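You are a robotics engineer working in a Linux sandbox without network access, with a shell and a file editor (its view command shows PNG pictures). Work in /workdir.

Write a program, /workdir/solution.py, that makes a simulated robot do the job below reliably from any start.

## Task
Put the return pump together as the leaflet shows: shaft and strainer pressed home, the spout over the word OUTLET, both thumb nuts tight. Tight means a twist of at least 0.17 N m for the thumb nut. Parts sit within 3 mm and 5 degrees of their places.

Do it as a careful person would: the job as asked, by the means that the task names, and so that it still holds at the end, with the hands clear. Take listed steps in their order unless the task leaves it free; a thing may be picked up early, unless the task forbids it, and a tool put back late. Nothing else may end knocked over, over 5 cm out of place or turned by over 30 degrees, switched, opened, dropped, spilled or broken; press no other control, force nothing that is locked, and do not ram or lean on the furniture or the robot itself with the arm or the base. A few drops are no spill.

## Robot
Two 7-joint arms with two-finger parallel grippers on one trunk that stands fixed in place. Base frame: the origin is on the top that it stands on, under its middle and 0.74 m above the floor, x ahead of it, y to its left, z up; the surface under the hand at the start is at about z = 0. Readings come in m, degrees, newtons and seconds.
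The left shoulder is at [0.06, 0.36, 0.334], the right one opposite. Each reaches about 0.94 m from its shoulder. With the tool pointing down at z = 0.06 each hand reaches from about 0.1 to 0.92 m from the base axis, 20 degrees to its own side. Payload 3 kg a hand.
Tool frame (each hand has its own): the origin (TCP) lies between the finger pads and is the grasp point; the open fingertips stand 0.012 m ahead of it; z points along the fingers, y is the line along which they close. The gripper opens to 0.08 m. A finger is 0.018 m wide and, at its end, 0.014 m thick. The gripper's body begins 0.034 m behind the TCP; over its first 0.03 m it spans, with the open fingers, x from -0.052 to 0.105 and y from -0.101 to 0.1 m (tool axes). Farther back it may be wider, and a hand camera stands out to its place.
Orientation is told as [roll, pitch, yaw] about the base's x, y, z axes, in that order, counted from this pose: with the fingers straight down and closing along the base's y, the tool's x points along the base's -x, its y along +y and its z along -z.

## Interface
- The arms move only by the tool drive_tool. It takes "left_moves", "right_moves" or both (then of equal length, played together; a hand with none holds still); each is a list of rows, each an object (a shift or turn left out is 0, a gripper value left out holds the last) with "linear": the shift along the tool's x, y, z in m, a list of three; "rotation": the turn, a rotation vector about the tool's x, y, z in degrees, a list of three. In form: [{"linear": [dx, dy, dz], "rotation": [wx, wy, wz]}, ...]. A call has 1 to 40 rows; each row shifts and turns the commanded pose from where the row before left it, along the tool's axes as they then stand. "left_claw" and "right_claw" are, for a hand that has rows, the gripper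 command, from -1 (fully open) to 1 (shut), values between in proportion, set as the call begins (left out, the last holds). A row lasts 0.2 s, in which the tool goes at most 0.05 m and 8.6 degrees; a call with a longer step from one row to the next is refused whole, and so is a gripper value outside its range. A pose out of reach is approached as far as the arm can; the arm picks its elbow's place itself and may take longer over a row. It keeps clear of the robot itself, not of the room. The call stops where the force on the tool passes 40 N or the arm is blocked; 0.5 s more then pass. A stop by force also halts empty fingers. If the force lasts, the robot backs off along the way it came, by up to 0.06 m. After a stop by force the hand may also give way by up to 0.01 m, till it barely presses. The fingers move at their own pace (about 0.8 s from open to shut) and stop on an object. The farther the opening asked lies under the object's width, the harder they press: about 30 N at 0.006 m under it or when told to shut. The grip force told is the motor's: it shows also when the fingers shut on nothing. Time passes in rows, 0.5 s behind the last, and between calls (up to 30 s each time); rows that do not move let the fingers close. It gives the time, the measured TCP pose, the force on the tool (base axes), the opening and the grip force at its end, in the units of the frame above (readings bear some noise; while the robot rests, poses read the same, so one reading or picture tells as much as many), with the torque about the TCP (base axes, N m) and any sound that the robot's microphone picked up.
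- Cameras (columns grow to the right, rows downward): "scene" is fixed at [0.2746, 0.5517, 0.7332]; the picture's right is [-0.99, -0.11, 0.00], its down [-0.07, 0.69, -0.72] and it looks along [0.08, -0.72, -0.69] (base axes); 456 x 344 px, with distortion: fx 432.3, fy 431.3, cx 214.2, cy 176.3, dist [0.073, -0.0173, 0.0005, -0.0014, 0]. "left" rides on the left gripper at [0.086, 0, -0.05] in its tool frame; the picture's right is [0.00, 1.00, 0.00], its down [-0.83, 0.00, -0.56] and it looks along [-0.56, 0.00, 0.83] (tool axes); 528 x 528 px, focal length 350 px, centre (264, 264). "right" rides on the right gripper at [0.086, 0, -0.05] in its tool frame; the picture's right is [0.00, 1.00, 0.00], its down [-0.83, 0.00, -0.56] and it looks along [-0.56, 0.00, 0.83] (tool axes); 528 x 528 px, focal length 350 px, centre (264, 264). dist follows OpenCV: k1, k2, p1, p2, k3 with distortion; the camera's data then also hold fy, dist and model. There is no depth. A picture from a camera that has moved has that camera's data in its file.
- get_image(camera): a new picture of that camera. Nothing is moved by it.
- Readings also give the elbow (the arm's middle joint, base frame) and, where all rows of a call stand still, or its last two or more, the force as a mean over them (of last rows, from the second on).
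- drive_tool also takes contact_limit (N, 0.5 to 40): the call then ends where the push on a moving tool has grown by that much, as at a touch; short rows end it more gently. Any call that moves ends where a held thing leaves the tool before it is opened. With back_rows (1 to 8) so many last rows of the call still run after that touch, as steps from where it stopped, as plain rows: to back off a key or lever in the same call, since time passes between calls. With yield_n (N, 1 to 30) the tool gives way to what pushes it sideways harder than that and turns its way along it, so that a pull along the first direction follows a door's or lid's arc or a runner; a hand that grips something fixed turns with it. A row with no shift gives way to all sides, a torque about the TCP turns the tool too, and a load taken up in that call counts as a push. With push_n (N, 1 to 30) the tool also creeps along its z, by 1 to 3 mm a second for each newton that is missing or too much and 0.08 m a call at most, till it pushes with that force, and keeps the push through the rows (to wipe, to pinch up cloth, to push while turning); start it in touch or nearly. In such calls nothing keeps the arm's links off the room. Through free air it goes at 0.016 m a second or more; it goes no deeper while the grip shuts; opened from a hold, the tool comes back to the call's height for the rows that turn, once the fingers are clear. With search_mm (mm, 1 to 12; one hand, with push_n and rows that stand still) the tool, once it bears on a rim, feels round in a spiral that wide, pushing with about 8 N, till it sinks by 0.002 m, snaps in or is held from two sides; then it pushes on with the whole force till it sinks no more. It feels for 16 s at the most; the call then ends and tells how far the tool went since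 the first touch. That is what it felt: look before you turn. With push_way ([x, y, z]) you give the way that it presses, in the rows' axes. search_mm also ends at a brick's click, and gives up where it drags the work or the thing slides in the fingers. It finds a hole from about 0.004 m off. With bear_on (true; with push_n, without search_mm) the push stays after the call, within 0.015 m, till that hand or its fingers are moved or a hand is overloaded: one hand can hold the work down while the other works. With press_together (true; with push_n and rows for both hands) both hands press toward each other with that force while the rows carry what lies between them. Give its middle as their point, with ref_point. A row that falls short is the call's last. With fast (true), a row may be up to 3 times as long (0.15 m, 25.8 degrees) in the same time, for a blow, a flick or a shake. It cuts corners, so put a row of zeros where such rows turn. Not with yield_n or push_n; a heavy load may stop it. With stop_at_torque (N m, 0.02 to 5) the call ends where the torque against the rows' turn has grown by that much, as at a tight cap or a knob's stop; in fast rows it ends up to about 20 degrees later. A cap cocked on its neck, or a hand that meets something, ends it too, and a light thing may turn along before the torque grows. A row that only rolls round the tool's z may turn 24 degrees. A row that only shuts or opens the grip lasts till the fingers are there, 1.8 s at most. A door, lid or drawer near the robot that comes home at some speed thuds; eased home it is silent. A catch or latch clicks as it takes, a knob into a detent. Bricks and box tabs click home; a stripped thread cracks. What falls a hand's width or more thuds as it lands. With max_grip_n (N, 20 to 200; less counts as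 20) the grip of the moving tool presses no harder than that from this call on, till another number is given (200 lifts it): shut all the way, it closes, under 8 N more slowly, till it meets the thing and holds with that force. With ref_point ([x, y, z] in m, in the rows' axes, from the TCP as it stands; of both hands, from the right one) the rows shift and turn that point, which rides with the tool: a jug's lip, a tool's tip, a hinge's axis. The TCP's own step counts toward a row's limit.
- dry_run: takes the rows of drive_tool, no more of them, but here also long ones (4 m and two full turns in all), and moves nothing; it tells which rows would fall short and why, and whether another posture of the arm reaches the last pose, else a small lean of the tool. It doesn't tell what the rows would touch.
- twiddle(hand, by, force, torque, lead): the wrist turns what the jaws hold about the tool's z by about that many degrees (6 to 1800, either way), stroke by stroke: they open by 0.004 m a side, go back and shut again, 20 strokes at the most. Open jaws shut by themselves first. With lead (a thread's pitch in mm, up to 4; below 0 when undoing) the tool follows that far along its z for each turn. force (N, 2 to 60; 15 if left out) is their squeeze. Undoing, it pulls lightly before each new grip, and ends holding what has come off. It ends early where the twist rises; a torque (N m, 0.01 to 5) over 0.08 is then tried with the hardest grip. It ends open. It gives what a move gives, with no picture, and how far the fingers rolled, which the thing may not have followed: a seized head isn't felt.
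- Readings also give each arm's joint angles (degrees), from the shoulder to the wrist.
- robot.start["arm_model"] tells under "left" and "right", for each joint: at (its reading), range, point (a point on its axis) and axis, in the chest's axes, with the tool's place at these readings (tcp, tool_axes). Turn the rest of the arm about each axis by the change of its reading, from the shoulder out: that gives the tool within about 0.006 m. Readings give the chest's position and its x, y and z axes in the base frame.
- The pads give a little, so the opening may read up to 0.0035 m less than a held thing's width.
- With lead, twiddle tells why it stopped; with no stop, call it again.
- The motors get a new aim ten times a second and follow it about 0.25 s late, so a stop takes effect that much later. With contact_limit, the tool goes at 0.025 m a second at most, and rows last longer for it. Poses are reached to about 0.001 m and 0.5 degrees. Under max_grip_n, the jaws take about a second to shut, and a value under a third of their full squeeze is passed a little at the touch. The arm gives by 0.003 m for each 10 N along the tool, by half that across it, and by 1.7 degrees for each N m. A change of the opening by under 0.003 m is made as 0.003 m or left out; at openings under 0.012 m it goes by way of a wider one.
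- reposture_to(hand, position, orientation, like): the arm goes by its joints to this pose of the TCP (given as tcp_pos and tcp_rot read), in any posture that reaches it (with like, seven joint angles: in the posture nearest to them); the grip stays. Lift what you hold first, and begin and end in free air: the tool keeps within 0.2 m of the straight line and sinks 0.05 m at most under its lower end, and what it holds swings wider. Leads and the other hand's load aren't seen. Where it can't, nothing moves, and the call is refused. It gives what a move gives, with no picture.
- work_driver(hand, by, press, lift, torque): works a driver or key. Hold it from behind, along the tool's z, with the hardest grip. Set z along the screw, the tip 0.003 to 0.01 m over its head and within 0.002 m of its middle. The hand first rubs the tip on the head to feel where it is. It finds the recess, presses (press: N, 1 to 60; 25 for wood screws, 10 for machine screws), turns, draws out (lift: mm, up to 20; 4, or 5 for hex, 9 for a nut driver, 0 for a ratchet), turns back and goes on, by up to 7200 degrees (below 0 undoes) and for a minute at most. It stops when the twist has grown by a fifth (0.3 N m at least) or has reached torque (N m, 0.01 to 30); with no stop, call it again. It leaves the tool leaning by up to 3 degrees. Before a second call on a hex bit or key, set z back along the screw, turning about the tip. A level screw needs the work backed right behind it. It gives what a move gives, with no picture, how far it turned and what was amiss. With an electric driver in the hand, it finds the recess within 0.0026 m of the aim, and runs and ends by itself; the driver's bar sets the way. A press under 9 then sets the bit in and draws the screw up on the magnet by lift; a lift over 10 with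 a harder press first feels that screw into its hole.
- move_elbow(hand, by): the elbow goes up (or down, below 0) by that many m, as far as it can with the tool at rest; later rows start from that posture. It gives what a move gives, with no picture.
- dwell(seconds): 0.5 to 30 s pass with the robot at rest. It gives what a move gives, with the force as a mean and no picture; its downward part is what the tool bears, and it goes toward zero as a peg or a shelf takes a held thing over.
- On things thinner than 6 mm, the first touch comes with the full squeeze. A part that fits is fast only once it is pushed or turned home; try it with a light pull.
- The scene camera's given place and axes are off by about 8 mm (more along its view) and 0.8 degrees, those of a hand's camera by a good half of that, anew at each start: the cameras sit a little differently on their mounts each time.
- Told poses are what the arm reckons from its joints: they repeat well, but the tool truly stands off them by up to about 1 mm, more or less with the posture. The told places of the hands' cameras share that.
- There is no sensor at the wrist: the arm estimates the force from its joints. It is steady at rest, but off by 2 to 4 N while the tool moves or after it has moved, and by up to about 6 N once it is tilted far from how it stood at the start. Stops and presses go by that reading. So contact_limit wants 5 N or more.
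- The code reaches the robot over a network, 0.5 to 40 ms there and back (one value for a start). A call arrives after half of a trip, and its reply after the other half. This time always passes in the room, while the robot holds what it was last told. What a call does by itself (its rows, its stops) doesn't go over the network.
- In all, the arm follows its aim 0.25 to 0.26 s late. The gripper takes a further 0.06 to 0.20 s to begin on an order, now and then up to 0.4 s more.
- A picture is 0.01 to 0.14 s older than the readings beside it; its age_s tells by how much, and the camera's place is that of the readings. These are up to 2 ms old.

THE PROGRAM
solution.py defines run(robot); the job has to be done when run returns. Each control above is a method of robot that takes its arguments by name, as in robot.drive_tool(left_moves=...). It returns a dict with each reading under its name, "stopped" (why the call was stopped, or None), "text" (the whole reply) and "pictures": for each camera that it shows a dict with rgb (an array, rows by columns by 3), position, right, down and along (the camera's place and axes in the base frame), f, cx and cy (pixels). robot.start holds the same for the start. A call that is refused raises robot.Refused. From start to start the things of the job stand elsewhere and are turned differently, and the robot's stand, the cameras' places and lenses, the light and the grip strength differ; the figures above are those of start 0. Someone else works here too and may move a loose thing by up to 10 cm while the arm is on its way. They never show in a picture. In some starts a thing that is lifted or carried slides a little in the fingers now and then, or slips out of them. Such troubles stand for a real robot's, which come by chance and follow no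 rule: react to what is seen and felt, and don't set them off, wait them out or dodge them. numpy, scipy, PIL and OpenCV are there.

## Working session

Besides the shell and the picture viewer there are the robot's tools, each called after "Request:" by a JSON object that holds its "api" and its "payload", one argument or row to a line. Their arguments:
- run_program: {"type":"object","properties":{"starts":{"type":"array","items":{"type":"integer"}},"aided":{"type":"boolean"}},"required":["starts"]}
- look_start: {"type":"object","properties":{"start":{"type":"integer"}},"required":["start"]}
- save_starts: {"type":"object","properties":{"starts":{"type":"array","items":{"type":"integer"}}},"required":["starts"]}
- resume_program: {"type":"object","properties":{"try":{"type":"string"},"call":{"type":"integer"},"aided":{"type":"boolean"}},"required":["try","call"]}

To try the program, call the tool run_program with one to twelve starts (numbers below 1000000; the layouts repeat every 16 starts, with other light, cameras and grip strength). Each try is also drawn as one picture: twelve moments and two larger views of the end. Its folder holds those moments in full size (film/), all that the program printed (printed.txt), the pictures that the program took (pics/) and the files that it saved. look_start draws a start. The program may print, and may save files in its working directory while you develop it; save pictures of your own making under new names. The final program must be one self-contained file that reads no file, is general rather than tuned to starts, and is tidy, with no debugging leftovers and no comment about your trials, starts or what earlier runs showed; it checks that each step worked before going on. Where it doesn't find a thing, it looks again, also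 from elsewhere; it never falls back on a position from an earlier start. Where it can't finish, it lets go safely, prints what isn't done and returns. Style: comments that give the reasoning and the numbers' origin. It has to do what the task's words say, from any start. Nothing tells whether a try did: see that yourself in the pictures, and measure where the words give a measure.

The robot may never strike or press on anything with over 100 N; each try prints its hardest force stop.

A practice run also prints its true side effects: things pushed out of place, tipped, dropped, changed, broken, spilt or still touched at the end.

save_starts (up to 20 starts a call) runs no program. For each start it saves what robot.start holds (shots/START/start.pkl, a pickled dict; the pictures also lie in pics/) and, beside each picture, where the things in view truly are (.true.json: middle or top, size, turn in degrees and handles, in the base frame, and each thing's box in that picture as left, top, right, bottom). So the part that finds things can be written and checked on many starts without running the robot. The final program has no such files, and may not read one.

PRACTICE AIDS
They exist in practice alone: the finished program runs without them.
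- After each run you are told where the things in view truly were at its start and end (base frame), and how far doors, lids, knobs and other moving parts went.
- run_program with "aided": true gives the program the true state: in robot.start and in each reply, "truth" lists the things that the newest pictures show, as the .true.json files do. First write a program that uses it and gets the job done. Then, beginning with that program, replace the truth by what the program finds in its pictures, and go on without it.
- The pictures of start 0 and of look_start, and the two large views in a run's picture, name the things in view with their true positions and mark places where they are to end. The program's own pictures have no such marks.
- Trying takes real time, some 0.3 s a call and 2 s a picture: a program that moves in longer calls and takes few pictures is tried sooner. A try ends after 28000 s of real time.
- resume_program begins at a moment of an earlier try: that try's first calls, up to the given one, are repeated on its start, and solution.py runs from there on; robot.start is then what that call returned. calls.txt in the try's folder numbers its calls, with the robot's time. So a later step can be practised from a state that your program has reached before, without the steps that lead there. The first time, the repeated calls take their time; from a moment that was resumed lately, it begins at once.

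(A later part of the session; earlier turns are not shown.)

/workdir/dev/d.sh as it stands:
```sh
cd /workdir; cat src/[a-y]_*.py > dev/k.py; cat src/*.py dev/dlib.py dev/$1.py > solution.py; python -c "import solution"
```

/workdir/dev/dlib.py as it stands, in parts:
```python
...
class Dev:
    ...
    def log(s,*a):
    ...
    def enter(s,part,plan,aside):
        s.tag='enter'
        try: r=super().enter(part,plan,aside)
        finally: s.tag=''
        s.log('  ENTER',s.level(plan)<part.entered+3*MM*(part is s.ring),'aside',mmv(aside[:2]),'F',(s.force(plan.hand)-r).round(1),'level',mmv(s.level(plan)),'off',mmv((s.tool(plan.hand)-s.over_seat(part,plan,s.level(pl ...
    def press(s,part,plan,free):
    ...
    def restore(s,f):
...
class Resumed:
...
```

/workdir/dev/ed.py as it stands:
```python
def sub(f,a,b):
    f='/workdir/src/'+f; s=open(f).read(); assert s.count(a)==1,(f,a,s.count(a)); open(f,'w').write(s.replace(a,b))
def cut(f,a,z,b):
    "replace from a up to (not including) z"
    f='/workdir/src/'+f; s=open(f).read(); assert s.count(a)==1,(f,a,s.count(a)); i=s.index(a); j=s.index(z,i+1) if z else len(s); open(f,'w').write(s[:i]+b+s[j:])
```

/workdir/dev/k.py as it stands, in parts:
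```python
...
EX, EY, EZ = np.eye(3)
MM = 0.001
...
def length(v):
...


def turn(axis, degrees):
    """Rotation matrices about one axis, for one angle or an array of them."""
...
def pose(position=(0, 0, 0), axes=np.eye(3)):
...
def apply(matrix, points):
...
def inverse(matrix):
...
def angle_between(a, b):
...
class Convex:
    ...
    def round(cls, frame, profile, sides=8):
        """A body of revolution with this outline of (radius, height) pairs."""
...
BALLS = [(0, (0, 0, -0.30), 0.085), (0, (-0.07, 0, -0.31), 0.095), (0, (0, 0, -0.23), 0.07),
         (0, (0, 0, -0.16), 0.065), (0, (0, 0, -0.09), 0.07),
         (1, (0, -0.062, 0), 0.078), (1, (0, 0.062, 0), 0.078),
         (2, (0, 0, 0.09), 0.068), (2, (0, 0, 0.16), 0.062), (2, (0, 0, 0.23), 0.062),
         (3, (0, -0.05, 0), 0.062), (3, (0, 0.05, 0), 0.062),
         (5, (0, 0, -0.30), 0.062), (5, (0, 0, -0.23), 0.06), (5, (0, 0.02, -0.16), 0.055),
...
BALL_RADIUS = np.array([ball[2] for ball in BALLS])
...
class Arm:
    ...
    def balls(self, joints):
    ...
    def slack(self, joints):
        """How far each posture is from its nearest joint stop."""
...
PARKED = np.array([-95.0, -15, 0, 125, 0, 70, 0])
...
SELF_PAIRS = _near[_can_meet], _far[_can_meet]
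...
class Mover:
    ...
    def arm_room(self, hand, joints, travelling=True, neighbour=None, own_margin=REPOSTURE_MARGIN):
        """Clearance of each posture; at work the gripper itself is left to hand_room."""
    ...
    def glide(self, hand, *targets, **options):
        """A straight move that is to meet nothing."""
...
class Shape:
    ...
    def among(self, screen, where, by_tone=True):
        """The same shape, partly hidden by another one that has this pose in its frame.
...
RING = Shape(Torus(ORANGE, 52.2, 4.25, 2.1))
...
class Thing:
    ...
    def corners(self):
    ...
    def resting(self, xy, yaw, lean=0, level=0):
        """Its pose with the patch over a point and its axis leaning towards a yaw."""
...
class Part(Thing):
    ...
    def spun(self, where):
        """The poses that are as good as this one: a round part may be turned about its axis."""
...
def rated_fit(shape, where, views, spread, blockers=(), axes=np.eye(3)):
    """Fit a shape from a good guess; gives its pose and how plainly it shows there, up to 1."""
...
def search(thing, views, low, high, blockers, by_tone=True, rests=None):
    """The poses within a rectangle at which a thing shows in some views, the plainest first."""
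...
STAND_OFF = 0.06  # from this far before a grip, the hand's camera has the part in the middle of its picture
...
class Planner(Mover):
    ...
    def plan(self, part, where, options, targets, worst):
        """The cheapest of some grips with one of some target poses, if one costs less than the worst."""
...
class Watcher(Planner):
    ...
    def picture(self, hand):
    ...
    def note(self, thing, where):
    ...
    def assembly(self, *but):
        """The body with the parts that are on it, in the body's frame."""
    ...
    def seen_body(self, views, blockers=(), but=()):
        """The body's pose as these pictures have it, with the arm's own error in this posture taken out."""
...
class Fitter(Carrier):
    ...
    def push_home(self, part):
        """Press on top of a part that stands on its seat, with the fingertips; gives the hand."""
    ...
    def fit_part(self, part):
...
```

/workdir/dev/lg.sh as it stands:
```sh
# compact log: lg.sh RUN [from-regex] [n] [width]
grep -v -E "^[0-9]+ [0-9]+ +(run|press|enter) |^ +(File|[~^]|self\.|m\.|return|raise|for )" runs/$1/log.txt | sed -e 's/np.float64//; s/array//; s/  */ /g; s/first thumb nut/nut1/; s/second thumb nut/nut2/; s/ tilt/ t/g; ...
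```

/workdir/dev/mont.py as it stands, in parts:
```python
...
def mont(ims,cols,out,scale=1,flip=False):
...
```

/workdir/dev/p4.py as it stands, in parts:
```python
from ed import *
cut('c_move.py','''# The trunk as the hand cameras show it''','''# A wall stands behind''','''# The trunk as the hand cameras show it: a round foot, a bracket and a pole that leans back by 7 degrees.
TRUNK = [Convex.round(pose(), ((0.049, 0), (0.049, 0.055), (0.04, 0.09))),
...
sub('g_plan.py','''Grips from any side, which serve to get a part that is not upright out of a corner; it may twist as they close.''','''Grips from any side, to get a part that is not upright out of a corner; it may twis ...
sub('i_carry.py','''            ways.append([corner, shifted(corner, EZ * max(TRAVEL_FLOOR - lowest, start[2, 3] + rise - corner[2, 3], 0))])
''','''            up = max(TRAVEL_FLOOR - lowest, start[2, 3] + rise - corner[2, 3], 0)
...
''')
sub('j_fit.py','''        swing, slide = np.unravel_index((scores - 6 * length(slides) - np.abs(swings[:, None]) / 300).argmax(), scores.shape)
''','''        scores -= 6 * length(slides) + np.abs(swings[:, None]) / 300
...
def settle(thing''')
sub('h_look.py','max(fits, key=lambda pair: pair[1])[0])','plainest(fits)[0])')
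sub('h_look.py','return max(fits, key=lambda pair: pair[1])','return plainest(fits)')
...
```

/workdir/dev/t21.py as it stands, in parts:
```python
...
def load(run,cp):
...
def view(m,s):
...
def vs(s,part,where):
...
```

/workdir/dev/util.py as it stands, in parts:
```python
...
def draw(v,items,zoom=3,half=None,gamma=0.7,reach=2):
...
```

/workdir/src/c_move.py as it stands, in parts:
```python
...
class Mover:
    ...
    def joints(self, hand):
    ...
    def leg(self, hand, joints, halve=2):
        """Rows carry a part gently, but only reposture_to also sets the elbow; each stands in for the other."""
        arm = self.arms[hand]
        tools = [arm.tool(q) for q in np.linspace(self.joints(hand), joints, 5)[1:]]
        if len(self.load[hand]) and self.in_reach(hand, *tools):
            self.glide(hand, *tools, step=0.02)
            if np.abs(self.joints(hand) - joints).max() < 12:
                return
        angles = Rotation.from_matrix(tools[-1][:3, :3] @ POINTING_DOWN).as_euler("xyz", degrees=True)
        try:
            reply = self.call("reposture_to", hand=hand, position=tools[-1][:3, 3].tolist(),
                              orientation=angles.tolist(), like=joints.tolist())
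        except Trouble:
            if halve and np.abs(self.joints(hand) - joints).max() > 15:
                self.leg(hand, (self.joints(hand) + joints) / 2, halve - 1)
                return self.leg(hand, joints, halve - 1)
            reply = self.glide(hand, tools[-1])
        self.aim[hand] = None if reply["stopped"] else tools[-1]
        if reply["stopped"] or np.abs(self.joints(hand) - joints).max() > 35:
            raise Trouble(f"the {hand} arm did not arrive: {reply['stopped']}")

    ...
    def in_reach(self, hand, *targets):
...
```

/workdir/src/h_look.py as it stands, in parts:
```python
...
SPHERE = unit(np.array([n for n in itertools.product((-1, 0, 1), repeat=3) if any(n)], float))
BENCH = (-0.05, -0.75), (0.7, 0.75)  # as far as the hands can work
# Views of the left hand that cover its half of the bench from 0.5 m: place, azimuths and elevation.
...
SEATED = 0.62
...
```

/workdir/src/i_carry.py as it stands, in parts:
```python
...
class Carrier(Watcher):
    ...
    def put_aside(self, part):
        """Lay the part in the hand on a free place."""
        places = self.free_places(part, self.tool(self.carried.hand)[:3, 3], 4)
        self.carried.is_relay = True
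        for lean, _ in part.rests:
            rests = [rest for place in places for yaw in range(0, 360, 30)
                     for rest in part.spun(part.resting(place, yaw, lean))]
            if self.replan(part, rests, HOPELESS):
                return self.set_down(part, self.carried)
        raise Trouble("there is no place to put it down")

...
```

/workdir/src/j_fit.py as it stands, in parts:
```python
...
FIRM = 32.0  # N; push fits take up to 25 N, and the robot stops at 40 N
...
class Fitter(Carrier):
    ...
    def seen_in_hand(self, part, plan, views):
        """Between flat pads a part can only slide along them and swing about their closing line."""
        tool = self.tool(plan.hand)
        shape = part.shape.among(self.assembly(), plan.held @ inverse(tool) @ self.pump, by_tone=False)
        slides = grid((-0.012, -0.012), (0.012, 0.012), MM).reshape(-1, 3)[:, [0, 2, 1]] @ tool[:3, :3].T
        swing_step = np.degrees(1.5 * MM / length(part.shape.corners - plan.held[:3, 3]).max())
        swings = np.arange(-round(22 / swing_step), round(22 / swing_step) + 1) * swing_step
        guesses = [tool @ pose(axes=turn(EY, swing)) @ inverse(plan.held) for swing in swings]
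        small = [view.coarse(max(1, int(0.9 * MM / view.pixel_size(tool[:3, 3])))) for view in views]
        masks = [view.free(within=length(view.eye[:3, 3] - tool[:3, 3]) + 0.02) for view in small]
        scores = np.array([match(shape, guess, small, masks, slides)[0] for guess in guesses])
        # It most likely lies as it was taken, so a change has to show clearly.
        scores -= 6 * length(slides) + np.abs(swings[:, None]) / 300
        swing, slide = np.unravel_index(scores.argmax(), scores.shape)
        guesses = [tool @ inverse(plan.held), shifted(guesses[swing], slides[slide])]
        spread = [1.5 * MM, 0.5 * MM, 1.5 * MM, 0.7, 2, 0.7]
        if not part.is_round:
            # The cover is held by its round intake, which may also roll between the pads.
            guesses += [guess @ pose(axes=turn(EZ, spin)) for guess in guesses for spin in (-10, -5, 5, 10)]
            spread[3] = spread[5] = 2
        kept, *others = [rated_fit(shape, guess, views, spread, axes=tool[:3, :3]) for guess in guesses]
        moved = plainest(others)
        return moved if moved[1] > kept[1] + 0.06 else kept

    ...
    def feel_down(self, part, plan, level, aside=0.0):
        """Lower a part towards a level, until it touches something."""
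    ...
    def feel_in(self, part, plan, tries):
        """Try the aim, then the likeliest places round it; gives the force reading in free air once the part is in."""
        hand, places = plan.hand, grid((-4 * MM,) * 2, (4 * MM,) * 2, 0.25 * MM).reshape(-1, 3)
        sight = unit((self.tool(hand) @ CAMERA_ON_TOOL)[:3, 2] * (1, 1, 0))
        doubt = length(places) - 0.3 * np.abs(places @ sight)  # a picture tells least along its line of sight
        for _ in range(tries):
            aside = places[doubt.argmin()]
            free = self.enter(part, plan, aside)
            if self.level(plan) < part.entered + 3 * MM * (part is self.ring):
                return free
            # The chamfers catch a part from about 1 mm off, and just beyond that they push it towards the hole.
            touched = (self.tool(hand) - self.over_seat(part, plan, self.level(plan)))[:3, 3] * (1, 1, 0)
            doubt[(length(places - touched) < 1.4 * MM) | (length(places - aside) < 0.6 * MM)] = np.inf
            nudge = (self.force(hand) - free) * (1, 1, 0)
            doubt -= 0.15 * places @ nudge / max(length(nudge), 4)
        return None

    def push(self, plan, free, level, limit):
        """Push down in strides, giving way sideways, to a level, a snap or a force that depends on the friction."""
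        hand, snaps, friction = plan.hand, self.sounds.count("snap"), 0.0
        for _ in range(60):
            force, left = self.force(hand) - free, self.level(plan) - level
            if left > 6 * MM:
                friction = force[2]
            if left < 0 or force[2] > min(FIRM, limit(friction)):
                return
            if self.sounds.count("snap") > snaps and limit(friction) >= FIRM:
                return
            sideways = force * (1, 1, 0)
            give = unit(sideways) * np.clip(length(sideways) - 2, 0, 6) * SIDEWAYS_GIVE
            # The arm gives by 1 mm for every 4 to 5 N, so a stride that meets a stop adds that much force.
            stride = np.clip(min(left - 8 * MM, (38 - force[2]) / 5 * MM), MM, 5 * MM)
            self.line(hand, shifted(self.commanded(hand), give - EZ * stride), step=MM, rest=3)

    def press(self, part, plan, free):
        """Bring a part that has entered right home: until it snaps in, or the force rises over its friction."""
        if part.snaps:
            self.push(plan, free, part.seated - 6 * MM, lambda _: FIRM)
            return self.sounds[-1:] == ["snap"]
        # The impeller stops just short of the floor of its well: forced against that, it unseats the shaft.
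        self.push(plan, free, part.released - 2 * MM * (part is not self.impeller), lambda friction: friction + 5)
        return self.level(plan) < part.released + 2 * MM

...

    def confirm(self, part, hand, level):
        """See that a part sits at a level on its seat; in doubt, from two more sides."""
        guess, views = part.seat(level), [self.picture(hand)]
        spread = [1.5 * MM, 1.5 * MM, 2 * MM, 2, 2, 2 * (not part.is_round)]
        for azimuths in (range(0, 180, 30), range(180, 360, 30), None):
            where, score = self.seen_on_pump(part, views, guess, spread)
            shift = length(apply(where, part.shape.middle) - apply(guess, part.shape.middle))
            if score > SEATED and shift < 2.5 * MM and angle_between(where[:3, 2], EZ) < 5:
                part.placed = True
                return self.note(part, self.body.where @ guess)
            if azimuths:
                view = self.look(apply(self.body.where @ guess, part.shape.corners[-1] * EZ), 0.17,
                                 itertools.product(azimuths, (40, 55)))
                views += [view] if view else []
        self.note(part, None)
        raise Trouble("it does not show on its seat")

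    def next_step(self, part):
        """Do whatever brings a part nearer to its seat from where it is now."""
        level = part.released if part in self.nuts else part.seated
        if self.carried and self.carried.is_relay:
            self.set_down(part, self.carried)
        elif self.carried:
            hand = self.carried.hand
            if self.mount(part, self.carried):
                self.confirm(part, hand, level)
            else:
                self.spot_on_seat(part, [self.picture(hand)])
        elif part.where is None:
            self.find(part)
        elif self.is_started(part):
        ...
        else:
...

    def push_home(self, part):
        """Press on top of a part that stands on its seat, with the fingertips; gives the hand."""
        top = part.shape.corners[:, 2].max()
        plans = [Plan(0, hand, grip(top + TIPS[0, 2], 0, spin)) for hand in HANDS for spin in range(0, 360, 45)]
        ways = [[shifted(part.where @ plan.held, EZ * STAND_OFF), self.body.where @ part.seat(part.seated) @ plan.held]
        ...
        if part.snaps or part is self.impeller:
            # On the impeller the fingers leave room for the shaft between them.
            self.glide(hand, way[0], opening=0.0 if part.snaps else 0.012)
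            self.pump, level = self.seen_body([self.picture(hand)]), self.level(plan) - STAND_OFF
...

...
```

View /workdir/pics/m.png

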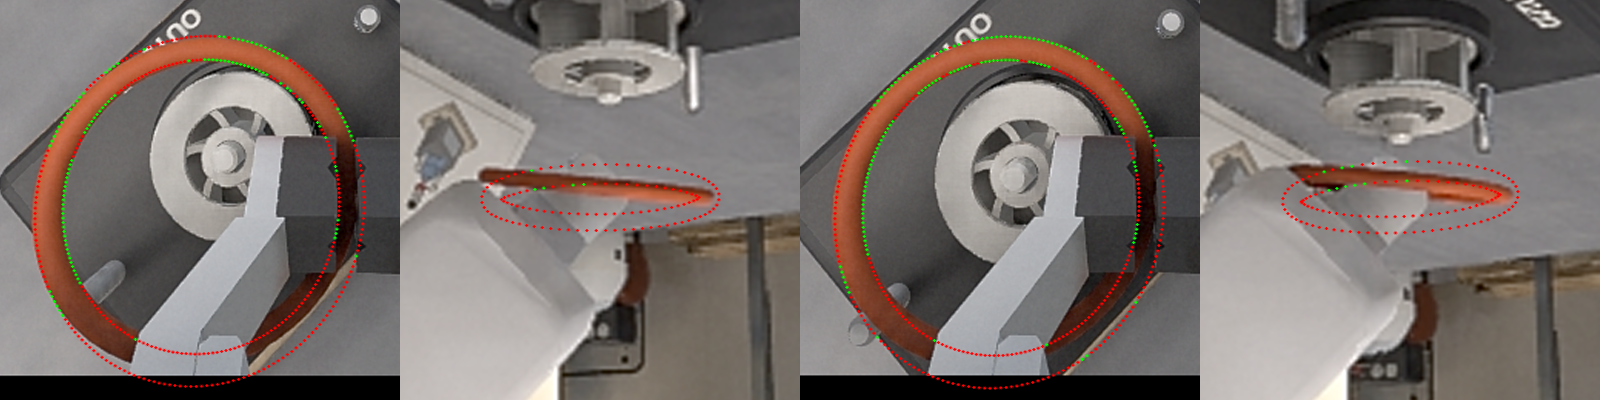

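```bash
cd /workdir/dev; cat > t50.py <<'E'
from t21 import *
run='../runs/055_start29'
S=pickle.load(open(run+'/shots.pkl','rb')); E=pickle.load(open(run+'/events.pkl','rb'))
m=load(run,'1'); ims=[]
ev=[e for e in E if e[2]=='inhand' and e[3]=='seal ring']
n,ns,_,name,prior,w,nv,pump=ev[1][:8]; m.pump=pump; part=m.ring
views=[view(m,s) for s in S[ns-2:ns]]
body=m.seen_body(views[1:],[apply(prior,part.shape.corners)]); views[1].told=pump@inverse(body)@views[1].told
tool=m.tool('left'); held=inverse(prior)@tool
shape=part.shape.among(m.assembly(),held@inverse(tool)@pump,by_tone=False)
res=[]
for tx in range(-20,21,10):
  for ty in range(-20,21,10):
    g=pose(w[:3,3]-EZ*0.003,turn(EX,tx)@turn(EY,ty)@prior[:3,:3])
    res.append(rated_fit(shape,g,views,[3*MM]*3+[8,8,8]))
res.sort(key=lambda r:-r[1]); R=tool[:3,:3]
for w2,sc in res[:4]: print(round(sc,2),vs(S[ns-1],part,w2),((w2-prior)[:3,3]@R*1000).round(1),'axis in tool',(w2[:3,2]@R).round(2),(prior[:3,2]@R).round(2))
w2=res[0][0]; print('centre in tool',apply(inverse(tool),w2[:3,3])*1000,'prior',apply(inverse(tool),prior[:3,3])*1000)
mont([draw(v,[(RING,w2)],400,half=h) for v,h in zip(views,(130,60))],2,'../pics/m.png')
E
python t50.py; cd ..; grep -h "inhand" runs/05[35]_*/log.txt | wc -l;  for f in runs/05[35]_*/log.txt runs/04[0-9]_*/log.txt; do awk '/PLAN seal/{f=1} /CHECKPOINT 2/{f=0} f&&/inhand/' $f | sed -e 's/  */ /g' | cut -c1-170; done | awk '$5<0.8' | head -20
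```

```text
0.97 err [-0.3 -0.2  0.4] tilt 15.2/15 [ 2.2  0.5 -5.4] axis in tool [ 0.65  0.26 -0.72] [ 0.71 -0.   -0.71]
0.97 err [-0.3 -0.3  0.4] tilt 15.1/15 [ 2.2  0.5 -5.4] axis in tool [ 0.65  0.26 -0.71] [ 0.71 -0.   -0.71]
0.96 err [-0.3 -0.2  0.2] tilt 14.3/15 [ 2.4  0.6 -5.5] axis in tool [ 0.65  0.24 -0.72] [ 0.71 -0.   -0.71]
0.96 err [-0.3 -0.2  0.3] tilt 14.7/15 [ 2.3  0.5 -5.5] axis in tool [ 0.65  0.25 -0.72] [ 0.71 -0.   -0.71]
centre in tool [ -1.56898865 -25.56868919   5.40411321] prior [ -3.79998389 -26.09986482  10.77423161]
129
215 338 inhand 1 0.79 est [288.5 31.7 127.6] tilt 0.2 | true-est [ 0.5 -1.7 -0.6] tilt 0 z [0.125, 0.129] moved(tool) [-1.6 0.5 0.4] [-0. -0.1 0. ] pump [-0.1 0. 0.4] sho
226 387 inhand 1 0.74 est [ 290. -119.1 125.6] tilt 1.2 | true-est [-0. 0.1 2.4] tilt 0 z [0.126, 0.13] moved(tool) [-0.5 0.6 0.7] [ 0.2 -1.2 0. ] pump [-1.3 0.3 -0.1] sh
228 383 inhand 1 0.65 est [292.6 178.9 135.3] tilt 5.3 | true-est [ 0.4 0.1 -2.3] tilt 15 z [0.124, 0.142] moved(tool) [ 4.2 0.4 -7.5] [ 0.1 -5.3 0.1] pump [-0.2 0.2 -0.2
238 399 inhand 2 0.73 est [292.9 179. 136.3] tilt 0.3 | true-est [ 0.1 -0. -3.3] tilt 15 z [0.124, 0.142] moved(tool) [ 4.8 0.6 -8. ] [ 0. -0.2 0. ] pump [-0.2 0.2 -0.2] 
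243 405 inhand 1 0.72 est [291.4 180.6 127.1] tilt 1.3 | true-est [-0.4 -0.6 -4.1] tilt 14 z [0.114, 0.132] moved(tool) [ 0.4 0.5 -0.3] [ 0.1 -1.2 0.1] pump [-0.2 0.3 -0.
253 422 inhand 2 0.7 est [291.3 180.5 126.7] tilt 1.6 | true-est [-0.3 -0.5 -3.7] tilt 14 z [0.114, 0.132] moved(tool) [0.4 0.6 0.1] [ 0.1 -1.4 0.1] pump [-0.2 0.3 -0.2] 
205 320 inhand 1 0.78 est [286.8 180.3 126.6] tilt 0.7 | true-est [ 1.2 -1.3 2.4] tilt 1 z [0.126, 0.131] moved(tool) [-1.7 0.9 0.3] [ 0.3 -0.6 0. ] pump [-0. -0.1 0.1] s
227 351 inhand 1 0.79 est [289.4 31.3 127.6] tilt 1.2 | true-est [-0.4 -1.3 -0.6] tilt 1 z [0.124, 0.13] moved(tool) [-0.9 -0.1 0.4] [-0.6 -0.8 0.2] pump [0.6 0.6 0.1] sh
263 442 inhand 1 0.79 est [293.1 178.8 128.5] tilt 0.7 | true-est [ 0.9 0.2 -0.5] tilt 3 z [0.125, 0.132] moved(tool) [-0.7 0.2 -2.6] [ 0.2 -0.4 0.2] pump [-1.3 -0.7 0. ]
246 400 inhand 1 0.32 est [288.5 86.6 117.9] tilt 20.8 | true-est [-1.5 -8.6 19.1] tilt 24 z [0.123, 0.15] moved(tool) [-4.1 0. 10.8] [-0.1 20.6 0. ] pump [ 0.5 -0. 0.6] 
254 415 inhand 2 0.22 est [290.4 78.5 127.5] tilt 0.6 | true-est [-3.4 -0.5 9.5] tilt 24 z [0.123, 0.15] moved(tool) [ 1.1 0.2 -0.5] [ 0. 0.4 -0. ] pump [ 0.5 -0. 0.6] sh
```

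```bash
cd /workdir; cat > dev/t51.py <<'E'
import re,glob,collections,numpy as np
D=collections.defaultdict(list)
for f in glob.glob('../runs/05[35]_*/log.txt')+glob.glob('../runs/04[5-9]_*/log.txt'):
    L=open(f).read().split('\n')
    for k,l in enumerate(L[:-1]):
        m=re.search(r'onpump (.*?) (\d) ([\d.]+) \[(.*?)\] est \[(.*?)\].*true-est \[(.*?)\]',l)
        if m and 'CHECKPOINT' in L[k+1]:
            d=np.array(m[4].split(),float); e=np.array(m[5].split(),float); t=np.array(m[6].split(),float)
            D[m[1]].append((d[2],e[2]+t[2],np.hypot(*d[:2])))
for n,v in D.items():
    v=np.array(v); print(n,len(v),'dz',np.percentile(v[:,0],[0,10,50,90,100]).round(1),'dxy',np.percentile(v[:,2],[50,90,100]).round(1))
    for z in np.unique(v[:,1].round()): s=v[v[:,1].round()==z,0]; print('    true z',z,len(s),s.min(),np.median(s).round(1),s.max())
E
cd dev; python t51.py; cd ..; sh dev/lg.sh 055_start26 "PLAN nut2" 200 190 | grep -v "refit\|LEG" | head -60
```

```text
shaft 31 dz [-1.  -0.3  0.   0.1  0.2] dxy [0.1 0.3 0.7]
    true z 71.0 31 -1.0 0.0 0.2
impeller 24 dz [-0.6 -0.3  0.5  1.3  2.4] dxy [0.4 1.1 1.5]
    true z 74.0 6 -0.6 -0.2 -0.0
    true z 75.0 12 -0.3 0.5 0.9
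    true z 76.0 4 0.8 1.0 1.4
    true z 77.0 1 2.4 2.4 2.4
    true z 78.0 1 2.4 2.4 2.4
seal ring 21 dz [-0.5 -0.2  0.1  0.8  1.3] dxy [0.7 1.1 1.5]
    true z 86.0 21 -0.5 0.1 1.3
cover 23 dz [-0.3  0.2  0.5  1.1  1.8] dxy [0.5 1.  2. ]
    true z 109.0 21 -0.3 0.5 1.1
    true z 110.0 1 1.8 1.8 1.8
    true z 111.0 1 1.4 1.4 1.4
first thumb nut 22 dz [-1.8 -0.3  0.   0.6  1.6] dxy [0.5 0.9 1.5]
    true z 117.0 22 -1.8 0.0 1.6
second thumb nut 19 dz [-0.6 -0.2  0.1  1.   1.8] dxy [0.6 0.8 1.4]
    true z 117.0 19 -0.6 0.1 1.8
strainer 19 dz [-0.9 -0.7 -0.3  0.3  0.5] dxy [0.8 1.4 1.8]
    true z 138.0 19 -0.9 -0.3 0.5
452 688 PLAN nut2 [ 234.6 -328.8 12.5] ((4.2), 'right', 'tilt', 45, 'camera down', 'w', 25, '', '', ([290.2, -65.6, 99.1]))
461 700 shut right 0.0236 [ 240.3 -338. 15.5]
464 704 TAKE gap 0.0236
469 712 ! right [ 547.1 -351.4 246.1] F ('inst', [-0.1, -0.7, 0.3]) T -0.01 gap 0.0 stopped in row 9 (right hand): the held thing left the tool; the commanded pose is now the thud 
469 712 TRAVELFAIL right the right hand did not arrive: stopped in row 9 (right hand): the held thing left the tool; the commanded pose is now the measured one goal [ -60. 38. 79. 154. -135.
469 712 TROUBLE nut2 the right hand did not arrive: stopped in row 9 (right hand): the held thing left the tool; the commanded pose is now the measured one ['mount', 'carry', 'go', 'travel',
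472 715 onpump nut2 1 0.0 [ 0. 0. -0.] est [290.2 -65.6 111.2] t 0.0 | err [-0.2 91.6 0.8] t 0 z [0.093, 0.13] shot 49
472 715 suspect est [ 703.5 -272.8 10.8] t 77.0 | err [ 8.5 -12.2 0.2] t 77 z [-0.008, 0.029] shot 49
480 728 INSPECT nut2 0.46 est [ 703. -272.9 10.8] t 81.2 | err [ 9. -12.1 0.2] t 77 z [-0.008, 0.029] shot 51
484 733 onpump nut2 1 0.0 [ 0. 0. -0.] est [290.2 -65.6 111.2] t 0.0 | err [-0.2 91.6 0.8] t 0 z [0.093, 0.13] shot 52
487 740 onpump nut2 1 0.0 [ 0. 0. -0.] est [290.2 -65.6 111.2] t 0.0 | err [-0.2 91.6 0.8] t 0 z [0.093, 0.13] shot 53
487 740 suspect est [ 712.1 -266.7 10.8] t 77.0 | err [ -0.1 -18.3 0.2] t 77 z [-0.008, 0.029] shot 53
495 752 INSPECT nut2 0.37 est [ 718.3 -271.1 11.7] t 80.8 | err [ -6.3 -13.9 -0.7] t 77 z [-0.008, 0.029] shot 55
501 762 onpump nut2 1 0.0 [ 0. 0. -0.] est [290.2 -65.6 111.2] t 0.0 | err [-0.2 91.6 0.8] t 0 z [0.093, 0.13] shot 56
501 762 suspect est [253.7 282.4 12.4] t 90.0 | err [ 36.3 -256.4 99.6] t 0 z [0.093, 0.13] shot 56
513 784 INSPECT nut2 0.31 est [250.1 276.1 11.2] t 113.9 | err [ 39.9 -250.1 100.8] t 0 z [0.093, 0.13] shot 58
513 784 suspect est [270.1 277.1 10.8] t 77.0 | err [ 19.9 -251.1 101.2] t 0 z [0.093, 0.13] shot 58
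519 790 INSPECT nut2 0.19 est [268.6 278.7 10.8] t 77.4 | err [ 21.4 -252.7 101.2] t 0 z [0.093, 0.13] shot 60
519 790 suspect est [393.5 631.5 18.1] t 180.0 | err [-103.5 -605.5 93.9] t 0 z [0.093, 0.13] shot 60
530 809 INSPECT nut2 0.17 est [394.9 627. 18.1] t 158.9 | err [-104.9 -601. 93.9] t 0 z [0.093, 0.13] shot 62
534 815 onpump nut2 1 0.0 [ 0. 0. -0.] est [290.2 -65.6 111.2] t 0.0 | err [-0.2 91.6 0.8] t 0 z [0.093, 0.13] shot 63
534 815 suspect est [575.5 637.9 12.4] t 90.0 | err [-285.5 -611.9 99.6] t 0 z [0.093, 0.13] shot 63
541 826 INSPECT nut2 0.08 est [578.2 638.4 12.4] t 89.9 | err [-288.2 -612.4 99.6] t 0 z [0.093, 0.13] shot 65
541 826 suspect est [301.6 140.7 12.4] t 90.0 | err [ -11.6 -114.7 99.6] t 0 z [0.093, 0.13] shot 65
554 846 INSPECT nut2 0.25 est [306.6 144.8 16.7] t 79.0 | err [ -16.6 -118.8 95.3] t 0 z [0.093, 0.13] shot 67
564 866 onpump nut2 1 0.0 [-0. 0. -0.] est [290.2 -65.5 118.2] t 0.1 | err [-0.2 91.5 -6.2] t 0 z [0.093, 0.13] shot 68
564 866 suspect est [317.3 18.4 94.3] t 77.0 | err [-27.3 7.6 17.7] t 0 z [0.093, 0.13] shot 68
572 880 INSPECT nut2 0.36 est [312.4 22.6 93.9] t 73.0 | err [-22.4 3.4 18.1] t 0 z [0.093, 0.13] shot 70
572 880 suspect est [289.5 140.7 12.4] t 90.0 | err [ 0.5 -114.7 99.6] t 0 z [0.093, 0.13] shot 70
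586 905 INSPECT nut2 0.36 est [290.9 140.1 12.4] t 93.5 | err [ -0.9 -114.1 99.6] t 0 z [0.093, 0.13] shot 72
586 905 suspect est [240.1 197.9 18.1] t 180.0 | err [ 49.9 -171.9 93.9] t 0 z [0.093, 0.13] shot 72
592 910 INSPECT nut2 0.44 est [238.5 196.8 20.9] t 158.9 | err [ 51.5 -170.8 91.1] t 0 z [0.093, 0.13] shot 74
602 930 onpump nut2 1 0.1 [0.1 0. 0. ] est [290.2 -65.6 113.2] t 0.0 | err [-0.2 91.6 -1.2] t 0 z [0.093, 0.13] shot 75
602 930 suspect est [286.8 50. 12.4] t 90.0 | err [ 3.2 -24. 99.6] t 0 z [0.093, 0.13] shot 75
613 956 INSPECT nut2 0.47 est [289.7 47. 24.6] t 90.4 | err [ 0.3 -21. 87.4] t 0 z [0.093, 0.13] shot 77
613 956 suspect est [240.6 199.7 18.1] t 180.0 | err [ 49.4 -173.7 93.9] t 0 z [0.093, 0.13] shot 77
621 966 INSPECT nut2 0.23 est [244.2 198.6 18.2] t 158.6 | err [ 45.8 -172.6 93.8] t 0 z [0.093, 0.13] shot 79
621 966 suspect est [296.1 44.5 18.1] t 180.0 | err [ -6.1 -18.5 93.9] t 0 z [0.093, 0.13] shot 79
629 975 INSPECT nut2 0.0 est [296.1 45.1 18.1] t 180.0 | err [ -6.1 -19.1 93.9] t 0 z [0.093, 0.13] shot 81
642 1002 onpump nut2 1 0.34 [-0. -0. -0.] est [290.1 -65.5 111.2] t 0.0 | err [-0.1 91.5 0.8] t 0 z [0.093, 0.13] shot 82
642 1002 suspect est [288.7 -89.6 12.4] t 90.0 | err [ 1.3 115.6 99.6] t 0 z [0.093, 0.13] shot 82
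651 1019 INSPECT nut2 0.0 est [289.9 -86. 12.5] t 88.3 | err [ 0.1 112. 99.5] t 0 z [0.093, 0.13] shot 84
651 1019 suspect est [314.6 20.1 101.6] t 180.0 | err [-24.6 5.9 10.4] t 0 z [0.093, 0.13] shot 84
658 1027 INSPECT nut2 0.26 est [318.3 20.9 101.6] t 180.0 | err [-28.3 5.1 10.4] t 0 z [0.093, 0.13] shot 86
658 1027 suspect est [293.7 -91. 10.8] t 77.0 | err [ -3.7 117. 101.2] t 0 z [0.093, 0.13] shot 86
665 1036 INSPECT nut2 0.0 est [294.3 -89.4 10.8] t 77.1 | err [ -4.3 115.4 101.2] t 0 z [0.093, 0.13] shot 88
672 1052 onpump nut2 1 0.0 [ 0. 0. -0.] est [290.2 -65.6 111.2] t 0.0 | err [-0.2 91.6 0.8] t 0 z [0.093, 0.13] shot 89
672 1052 suspect est [ 492.7 -677.5 10.8] t 77.0 | err [219.3 392.5 0.2] t 77 z [-0.008, 0.029] shot 89
679 1064 INSPECT nut2 0.3 est [ 487.5 -675.5 14.3] t 71.8 | err [224.5 390.5 -3.3] t 77 z [-0.008, 0.029] shot 91
679 1064 suspect est [ 445.9 -670.1 10.8] t 77.0 | err [266.1 385.1 0.2] t 77 z [-0.008, 0.029] shot 91
685 1069 INSPECT nut2 0.17 est [ 445.3 -673.7 10.8] t 75.7 | err [266.7 388.7 0.2] t 77 z [-0.008, 0.029] shot 93
685 1069 suspect est [ 457.3 -673.5 12.4] t 90.0 | err [254.7 388.5 -1.4] t 77 z [-0.008, 0.029] shot 93
691 1074 INSPECT nut2 0.17 est [ 458.9 -674.1 12.4] t 89.5 | err [253.1 389.1 -1.4] t 77 z [-0.008, 0.029] shot 95
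695 1080 onpump nut2 1 0.27 [ 0. 0. -0.] est [290.2 -65.6 117.1] t 0.1 | err [-0.2 91.6 -5.1] t 0 z [0.093, 0.13] shot 96
695 1080 suspect est [324.3 -39.8 94.3] t 77.0 | err [-34.3 65.8 17.7] t 0 z [0.093, 0.13] shot 96
702 1092 INSPECT nut2 0.24 est [318.9 -40.1 96.9] t 69.9 | err [-28.9 66.1 15.1] t 0 z [0.093, 0.13] shot 98
702 1092 suspect est [261.2 -62.1 95.9] t 90.0 | err [28.8 88.1 16.1] t 0 z [0.093, 0.13] shot 98
708 1098 INSPECT nut2 0.33 est [261.8 -63.5 95.9] t 88.4 | err [28.2 89.5 16.1] t 0 z [0.093, 0.13] shot 100
711 1102 onpump nut2 1 0.2 [ 0. 0.1 -0. ] est [290.3 -65.6 113.2] t 0.1 | err [-0.3 91.6 -1.2] t 0 z [0.093, 0.13] shot 101
711 1102 suspect est [254.8 141.2 10.8] t 77.0 | err [ 35.2 -115.2 101.2] t 0 z [0.093, 0.13] shot 101
```

```bash
cd /workdir; sh dev/lg.sh 055_start27 "PLAN strainer" 14 330; echo; sh dev/lg.sh 053_start21 "PLAN strainer" 12 260; grep -n "blocked" -B3 -A2 runs/053_start21/calls.txt | cut -c1-300 | head; tail -3 runs/055_start27/calls.txt | cut -c1-200
```

```text
823 1262 PLAN strainer [ 230.1 -518.5 17.6] ((4.5), 'right', 'tilt', 120, 'camera up', 'w', 36, '', 'relay', ([ 334.7, -314.7, 17.8]))
825 1278 LEG left 2 from [ 28. 8. -2. 123. 1. 49. -18.] to [-14. 0. -0. 123. 0. 56. -12.] got [ 6. 0. -21. 123. 1. 56. -13.] other [-135. -15. -5. 125. -1. 70. 1.]
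831 1289 refit strainer 0.98 est [ 229.4 -518.8 17.5] t 90.0 | err [ 0.6 -0.2 0.5] t 90 z [0.0, 0.036] shot 59
835 1292 refit strainer 0.95 est [ 229.2 -518.8 17.6] t 90.0 | err [ 0.8 -0.2 0.4] t 90 z [0.0, 0.036] shot 60
837 1298 shut right 0.0354 [ 218.6 -518.4 17.9]
840 1302 TAKE gap 0.0354
843 1307 LEG right 2 from [-52. -13. 18. 170. -16. 48. -20.] to [-57. 0. 52. 152. -36. 28. -13.] got [-36. 0. 31. 152. -35. 28. -13.] other [-92. -15. -3. 125. -1. 70. 1.]
851 1316 ! right [ 382.4 -318.8 124.3] F ('inst', [-0.7, -1.0, -0.7]) T 0.04 gap 0.0352 stopped in row 8 (right hand): the arm was blocked (arm near the robot's body); the comman 
851 1316 LEG right 2 from [ -62. -23. 70. 155. -106. 1. 14.] to [ -75. -34. 89. 157. -142. -11. 27.] got [ -68. -31. 77. 163. -110. -7. -5.] other [-92. -15. -3. 125. -1. 70. 1.]
851 1316 TRAVELFAIL right the right hand did not arrive: stopped in row 8 (right hand): the arm was blocked (arm near the robot's body); the commanded pose is now the measured one goal [ -75. -34. 89. 157. -142. -11. 27.] L [-92. -15. -2.7 124.9 -0.9 70.2 0.7] R [ -67.9 -31.2 77.1 162.6 -109.6 -7.2 -5. ]
851 1316 TROUBLE strainer the right hand did not arrive: stopped in row 8 (right hand): the arm was blocked (arm near the robot's body); the commanded pose is now the measured one ['set_down', 'carry', 'go', 'travel', 'travel', 'leg', 'leg', 'glide']
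853 1321 REFUSED reposture_to reposture_to was refused: it found no way there; nothing moved
871 1345 refit strainer 0.97 est [ 442.3 -239.6 17.7] t 90.0 | err [ 1.7 -0.4 0.3] t 90 z [-0.002, 0.038] shot 61
871 1345 PLAN strainer [ 442.3 -239.6 17.7] ((3.1), 'right', 'tilt', 45, 'camera down', 'w', 36, '', '', ([ 289.8, -119.7, 115.9]))

735 1078 PLAN strainer [ 280.7 -265. 17.7] ((2.3), 'left', 'tilt', 60, 'camera down', 'w', 36, '', '', ([289.9, 30.3, 116.8]))
745 1098 refit strainer 0.98 est [ 281.5 -265.7 17.8] t 90.1 | err [-0.5 -0.3 0.2] t 90 z [0.0, 0.036] shot 56
749 1101 refit strainer 0.99 est [ 281.2 -265.8 18.2] t 90.1 | err [-0.2 -0.2 -0.2] t 90 z [0.0, 0.036] shot 57
750 1106 ! left [ 275.1 -254.6 22.5] F ('inst', [-0.6, -1.8, -0.8]) T 0.32 gap 0.054 stopped in row 21 (left hand): the arm was blocked; the commanded pose is now the measured 
751 1107 TAKE gap 0.054
751 1107 TROUBLE strainer the fingers did not get hold of it ['take', 'take']
753 1109 PLAN strainer [ 281.2 -265.8 18.2] ((4.3), 'left', 'tilt', 60, 'camera down', 'w', 36, '', '', ([289.9, 30.3, 116.8]))
756 1112 refit strainer 0.98 est [ 281.6 -265.8 18.3] t 90.1 | err [-0.6 -0.2 -0.3] t 90 z [0.0, 0.036] shot 58
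760 1114 refit strainer 0.97 est [ 281.4 -266.3 18.6] t 90.1 | err [-0.4 0.3 -0.6] t 90 z [0.0, 0.036] shot 59
762 1120 shut left 0.0346 [ 274.6 -258.7 20.5]
765 1123 TAKE gap 0.0346
771 1132 LEG left 2 from [ 35. 19. 16. 122. -38. 45. -121.] to [ 34. 2. -1. 131. 9. 73. -139.] got [ 19. 2. 14. 131. 9. 73. -139.] other [-148. -15. -1. 125. -0. 70. 0.]
936 1435.7 s drive_tool
937 1435.8 s dry_run
938 1437.2 s drive_tool
```

```bash
cd /workdir/dev; python - <<'E'
from ed import *
cut('j_fit.py','''        if not part.is_round:
            # The cover is held by''','''        kept, *others''','''        if part is self.cover:
            # It is held by its round intake, which may also roll between the pads.
            guesses += [guess @ pose(axes=turn(EZ, roll)) for guess in guesses for roll in (-10, -5, 5, 10)]
            spread[3] = spread[5] = 2
        if part is self.ring:
            # So may the ring's round wall, which tips the far side up or down.
            across = plan.held[:3, 1]
            wall = across * (across @ plan.held[:3, 3])
            guesses += [guess @ pose(wall, turn(np.cross(EZ, across), roll)) @ pose(-wall)
                        for guess in guesses for roll in (-24, -16, -8, 8, 16, 24)]
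            spread = [2.5 * MM, 1 * MM, 2.5 * MM, 4, 4, 4]
''')
sub('j_fit.py','''            if self.level(plan) < part.entered + 3 * MM * (part is self.ring):
''','''            # The ring is let go above the impeller, a little higher if the finger inside it touches that first.
            if self.level(plan) < part.entered + 12 * MM * (part is self.ring):
''')
sub('j_fit.py','''    def push(self, plan, free, level, limit):''','''    def push(self, plan, free, level, limit, friction=0.0):''')
sub('j_fit.py','''        hand, snaps, friction = plan.hand, self.sounds.count("snap"), 0.0
''','''        hand, snaps = plan.hand, self.sounds.count("snap")
''')
sub('j_fit.py','''        # The impeller stops just short of the floor of its well: forced against that, it unseats the shaft.
        self.push(plan, free, part.released - 2 * MM * (part is not self.impeller), lambda friction: friction + 5)
''','''        if part is self.impeller:
            # It stops just short of the floor of its well: forced against that, it unseats the shaft.
            self.push(plan, free, part.released, lambda friction: friction + 5, friction=FIRM)
        else:
            self.push(plan, free, part.released - 2 * MM, lambda friction: friction + 5)
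''')
sub('j_fit.py','''    def confirm(self, part, hand, level):
        """See that a part sits at a level on its seat; in doubt, from two more sides."""''','''    def confirm(self, part, hand, level, play=2.5 * MM):
        """See that a part sits on its seat, at most this play above a level; in doubt, from two more sides."""''')
sub('j_fit.py','''            if score > SEATED and shift < 2.5 * MM and angle_between(where[:3, 2], EZ) < 5:
''','''            straight = angle_between(where[:3, 2], EZ) < 5
            if score > SEATED and shift < 2.5 * MM and where[2, 3] < level + play and straight:
''')
sub('j_fit.py','''                self.confirm(part, hand, level)
            else:''','''                # Rubbing on the shaft, the impeller may have slid up in the fingers and stopped short.
                self.confirm(part, hand, level, 1.3 * MM if part is self.impeller else 2.5 * MM)
            else:''')
sub('j_fit.py','''        top = part.shape.corners[:, 2].max()
''','''        top = part.grip_at if part is self.impeller else part.shape.corners[:, 2].max()
''')
sub('j_fit.py','''            # On the impeller the fingers leave room for the shaft between them.
            self.glide(hand, way[0], opening=0.0 if part.snaps else 0.012)''','''            # On the impeller the fingers bear on its upper disc, and leave room for its hub between them.
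            self.glide(hand, way[0], opening=0.0 if part.snaps else 0.022)''')
sub('i_carry.py','''        for lean, _ in part.rests:
            rests = [rest for place in places for yaw in range(0, 360, 30)
                     for rest in part.spun(part.resting(place, yaw, lean))]''','''        # If it has slid up between the fingers, they meet the bench first and it is let go from just above.
        for level, (lean, _) in itertools.product((0, 12), part.rests):
            rests = [rest for place in places for yaw in range(0, 360, 30)
                     for rest in part.spun(part.resting(place, yaw, lean, level))]''')
sub('h_look.py','BENCH = (-0.05, -0.75), (0.7, 0.75)','BENCH = (-0.05, -0.75), (0.75, 0.75)')
E
sh build.sh; sed -i 's/s.level(plan)<part.entered+3\*MM/s.level(plan)<part.entered+12*MM/' dlib.py; python t21.py ../runs/055_start29 2>&1 | grep ring; python t21.py ../runs/055_start3[0-4] ../runs/053_start2[13]| grep ring; python - <<'E'
from t21 import *
m=load('../runs/055_start27','5'); m.now['left_joint angles']=PARKED
for q in ([-68,-31,77,163,-110,-7,-5],[-62,-23,70,155,-106,1,14],[-75,-34,89,157,-142,-11,27]):
    q=np.array(q,float); b=m.arms['right'].balls(q)[0]; n,f=SELF_PAIRS; d=length(b[n]-b[f])-BALL_RADIUS[n]-BALL_RADIUS[f]; k=d.argmin()
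    print(m.arm_room('right',q,own_margin=0),d.min(),BALLS[n[k]],BALLS[f[k]],m.arms['right'].slack(q))
print(m.arms['right'].low,m.arms['right'].high)
E
```

```text
tart29 30 seal ring prior err [ 2.2 -1.1  6. ] tilt 0.1/15 | 0.84 err [-0.3 -0.3  0.4] tilt 15.8/15 0.6s
tart29 31 seal ring prior err [ 2.1 -1.1  5.7] tilt 0.1/15 | 0.84 err [-0.3 -0.3  0.4] tilt 15.8/15 | 0.96 err [-0.3 -0.3  0.4] tilt 15.0/15 1.2s
tart29 32 seal ring prior err [-0.1 -0.2 -3.6] tilt 0.2/14 | 0.72 err [-0.5 -0.7 -3.7] tilt 2.3/14 0.6s
tart29 33 seal ring prior err [-0.1  0.2 -3.5] tilt 0.2/14 | 0.74 err [-0.4 -0.7 -3.5] tilt 2.4/14 | 0.82 err [-0.6 -0.7 -2.4] tilt 6.0/14 1.3s
tart30 30 seal ring prior err [ 0.5  0.4 -0.7] tilt 0.1/0 | 0.87 err [-0.2 -1.2 -0.6] tilt 0.3/0 0.6s
tart31 30 seal ring prior err [-0.7  0.8 -0.3] tilt 0.2/1 | 0.82 err [ 0.1 -0.9 -0.3] tilt 1.2/1 0.7s
tart32 30 seal ring prior err [-0.8  0.9 -0.1] tilt 0.0/0 | 0.84 err [-1.3  0.2  0. ] tilt 0.4/0 0.7s
tart33 30 seal ring prior err [ 0.8  0.1 -0.3] tilt 0.1/0 | 0.87 err [-0.8 -0.3 -0.3] tilt 0.1/0 0.6s
tart34 30 seal ring prior err [-0.4 -0.3  2.1] tilt 0.1/1 | 0.86 err [1.3 0.1 1.4] tilt 0.6/1 0.6s
tart21 30 seal ring prior err [-0.7 -0.6 -0.6] tilt 0.1/0 | 0.83 err [ 0.6 -1.4 -0.7] tilt 0.1/0 0.7s
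tart23 30 seal ring prior err [1.7 0.5 0.9] tilt 0.2/0 | 0.87 err [ 1.5 -0.9  0.8] tilt 0.3/0 0.7s
[0.01463426] 0.014634260711457896 (1, (0, 0.062, 0), 0.078) (5, (0, 0.075, -0.06), 0.042) 11.0
[0.05768838] 0.057688379910806824 (1, (0, 0.062, 0), 0.078) (5, (0, 0.075, -0.06), 0.042) 19.0
[0.028816] 0.04416518961243488 (1, (0, 0.062, 0), 0.078) (6, (-0.088, 0, -0.03), 0.055) 17.0
[-164.  -99. -164.    6. -164.  -33. -209.] [164.  99. 164. 174. 164. 179. 119.]
```

```bash
cd /workdir/dev; python - <<'E'
from ed import *
sub('c_move.py','''        if len(self.load[hand]) and self.in_reach(hand, *tools):
''','''        elbow_up = max(abs(self.joints(hand)[2]), abs(joints[2])) < 60  # else rows stray from the checked postures
        if len(self.load[hand]) and elbow_up and self.in_reach(hand, *tools):
''')
E
cat > x12.py <<'E'
def run(robot):
    m=D(Resumed(robot)); m.restore('/workdir/runs/055_start35/cp_0.pkl')
    m.note(m.impeller,None); m.impeller.last_seen=m.body.middle
    try:
        m.fit_part(m.impeller); m.log('sounds',m.sounds)
        if m.sounds[-1:]==['pop']: m.push_home(m.shaft)
        m.picture('left'); m.log([t for t in m.true if 'imp' in t['name'] or 'shaft' in t['name']])
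    except Exception as e: m.log(traceback.format_exc()); print('FAILED',repr(e))
E
sh d.sh x12; sed -n 213,217p ../runs/055_start35/calls.txt
```

```text
213 349.5 s drive_tool
214 349.6 s get_image
215 350.8 s reposture_to
216 352.0 s drive_tool
217 352.0 s get_image
```

Request:
{"api": "resume_program", "payload": {
  "try": "055_start35",
  "call": 214,
  "aided": true
}}

```text
start 35: the program ran to its end; ended at 364 s after 13 calls; force stops 0; side effects: none; picture: runs/056_start35/film.png
truly, at the start (base frame, m): impeller middle [0.294, 0.348, 0.033], turned -131.0 degrees; blue pump cover middle [0.294, -0.034, 0.021], turned 11.0 degrees; thumb nut middle [0.369, -0.19, 0.013], turned 103.0 degrees; thumb nut middle [0.27, -0.142, 0.013], turned 19.0 degrees; intake strainer middle [0.191, -0.249, 0.018], turned 74.0 degrees
truly, at the end (base frame, m): impeller middle [0.29, 0.18, 0.079], turned -163.0 degrees; blue pump cover middle [0.294, -0.034, 0.021], turned 11.0 degrees; ceramic shaft middle [0.29, 0.18, 0.071], turned 140.0 degrees; intake strainer middle [0.191, -0.249, 0.018], turned 74.0 degrees; leaflet middle [0.512, 0.311, 0.133], turned -85.0 degrees; pump parts holder middle [0.168, 0.503, 0.014], turned -116.0 degrees
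FAILED TypeError("'NoneType' object is not subscriptable")
```

```bash
cd /workdir; cat runs/056_start35/log.txt | cut -c1-200
```

```text
3 353   onpump impeller 1 0.99 [ 0.3  0.3 -0.2] est [288.6 179.9  81.9] tilt 0.7 | true-est [ 1.4  0.1 -2.9] tilt 1 z [0.045, 0.112] shot 0
10 360   onpump impeller 2 0.99 [ 0.3  0.7 -0.4] est [288.4 180.   79.8] tilt 0.9 | true-est [ 1.6 -0.  -0.8] tilt 1 z [0.045, 0.112] shot 2
13 364 Traceback (most recent call last):
  File "solution.py", line 2423, in run
    m.fit_part(m.impeller); m.log('sounds',m.sounds)
    ~~~~~~~~~~^^^^^^^^^^^^
  File "solution.py", line 2377, in fit_part
    super().fit_part(part); s.checkpoint(str(s.parts.index(part)))
    ~~~~~~~~~~~~~~~~^^^^^^
  File "solution.py", line 2145, in fit_part
    self.next_step(part)
    ~~~~~~~~~~~~~~^^^^^^
  File "solution.py", line 2393, in next_step
    try: return super().next_step(part)
                ~~~~~~~~~~~~~~~~~^^^^^^
  File "solution.py", line 2108, in next_step
    hand = self.push_home(part)
  File "solution.py", line 2129, in push_home
    self.pump, level = self.seen_body([self.picture(hand)]), self.level(plan) - STAND_OFF
                                                             ~~~~~~~~~~^^^^^^
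  File "solution.py", line 1905, in level
    return (inverse(self.pump) @ self.tool(plan.hand) @ inverse(plan.held))[2, 3]
            ~~~~~~~^^^^^^^^^^^
  File "solution.py", line 62, in inverse
    return pose(-matrix[:3, :3].T @ matrix[:3, 3], matrix[:3, :3].T)
                 ~~~~~~^^^^^^^^
TypeError: 'NoneType' object is not subscriptable
```

```bash
cd /workdir/dev; python - <<'E'
from ed import *
sub('j_fit.py','''            self.pump, level = self.seen_body([self.picture(hand)]), self.level(plan) - STAND_OFF
            self.feel_down(part, plan, level + 5 * MM)
''','''            self.pump = self.seen_body([self.picture(hand)])
            self.feel_down(part, plan, self.level(plan) - STAND_OFF + 5 * MM)
''')
E
sh d.sh x12
```

```text
(no output)
```

Request:
{"api": "resume_program", "payload": {
  "try": "055_start35",
  "call": 214,
  "aided": true
}}

```text
start 35: the program ran to its end; ended at 439 s after 64 calls; force stops 0; side effects: none; picture: runs/057_start35/film.png
truly, at the start (base frame, m): impeller middle [0.294, 0.348, 0.033], turned -131.0 degrees; blue pump cover middle [0.294, -0.034, 0.021], turned 11.0 degrees; thumb nut middle [0.369, -0.19, 0.013], turned 103.0 degrees; thumb nut middle [0.27, -0.142, 0.013], turned 19.0 degrees; intake strainer middle [0.191, -0.249, 0.018], turned 74.0 degrees
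truly, at the end (base frame, m): impeller middle [0.29, 0.18, 0.073], turned -162.0 degrees; blue pump cover middle [0.294, -0.034, 0.021], turned 11.0 degrees; ceramic shaft middle [0.29, 0.18, 0.071], turned 141.0 degrees; thumb nut middle [0.27, -0.142, 0.013], turned 19.0 degrees; intake strainer middle [0.191, -0.249, 0.018], turned 74.0 degrees; leaflet middle [0.512, 0.311, 0.133], turned -85.0 degrees; pump parts holder middle [0.168, 0.503, 0.014], turned -116.0 degrees
impeller: it does not show on its seat
```

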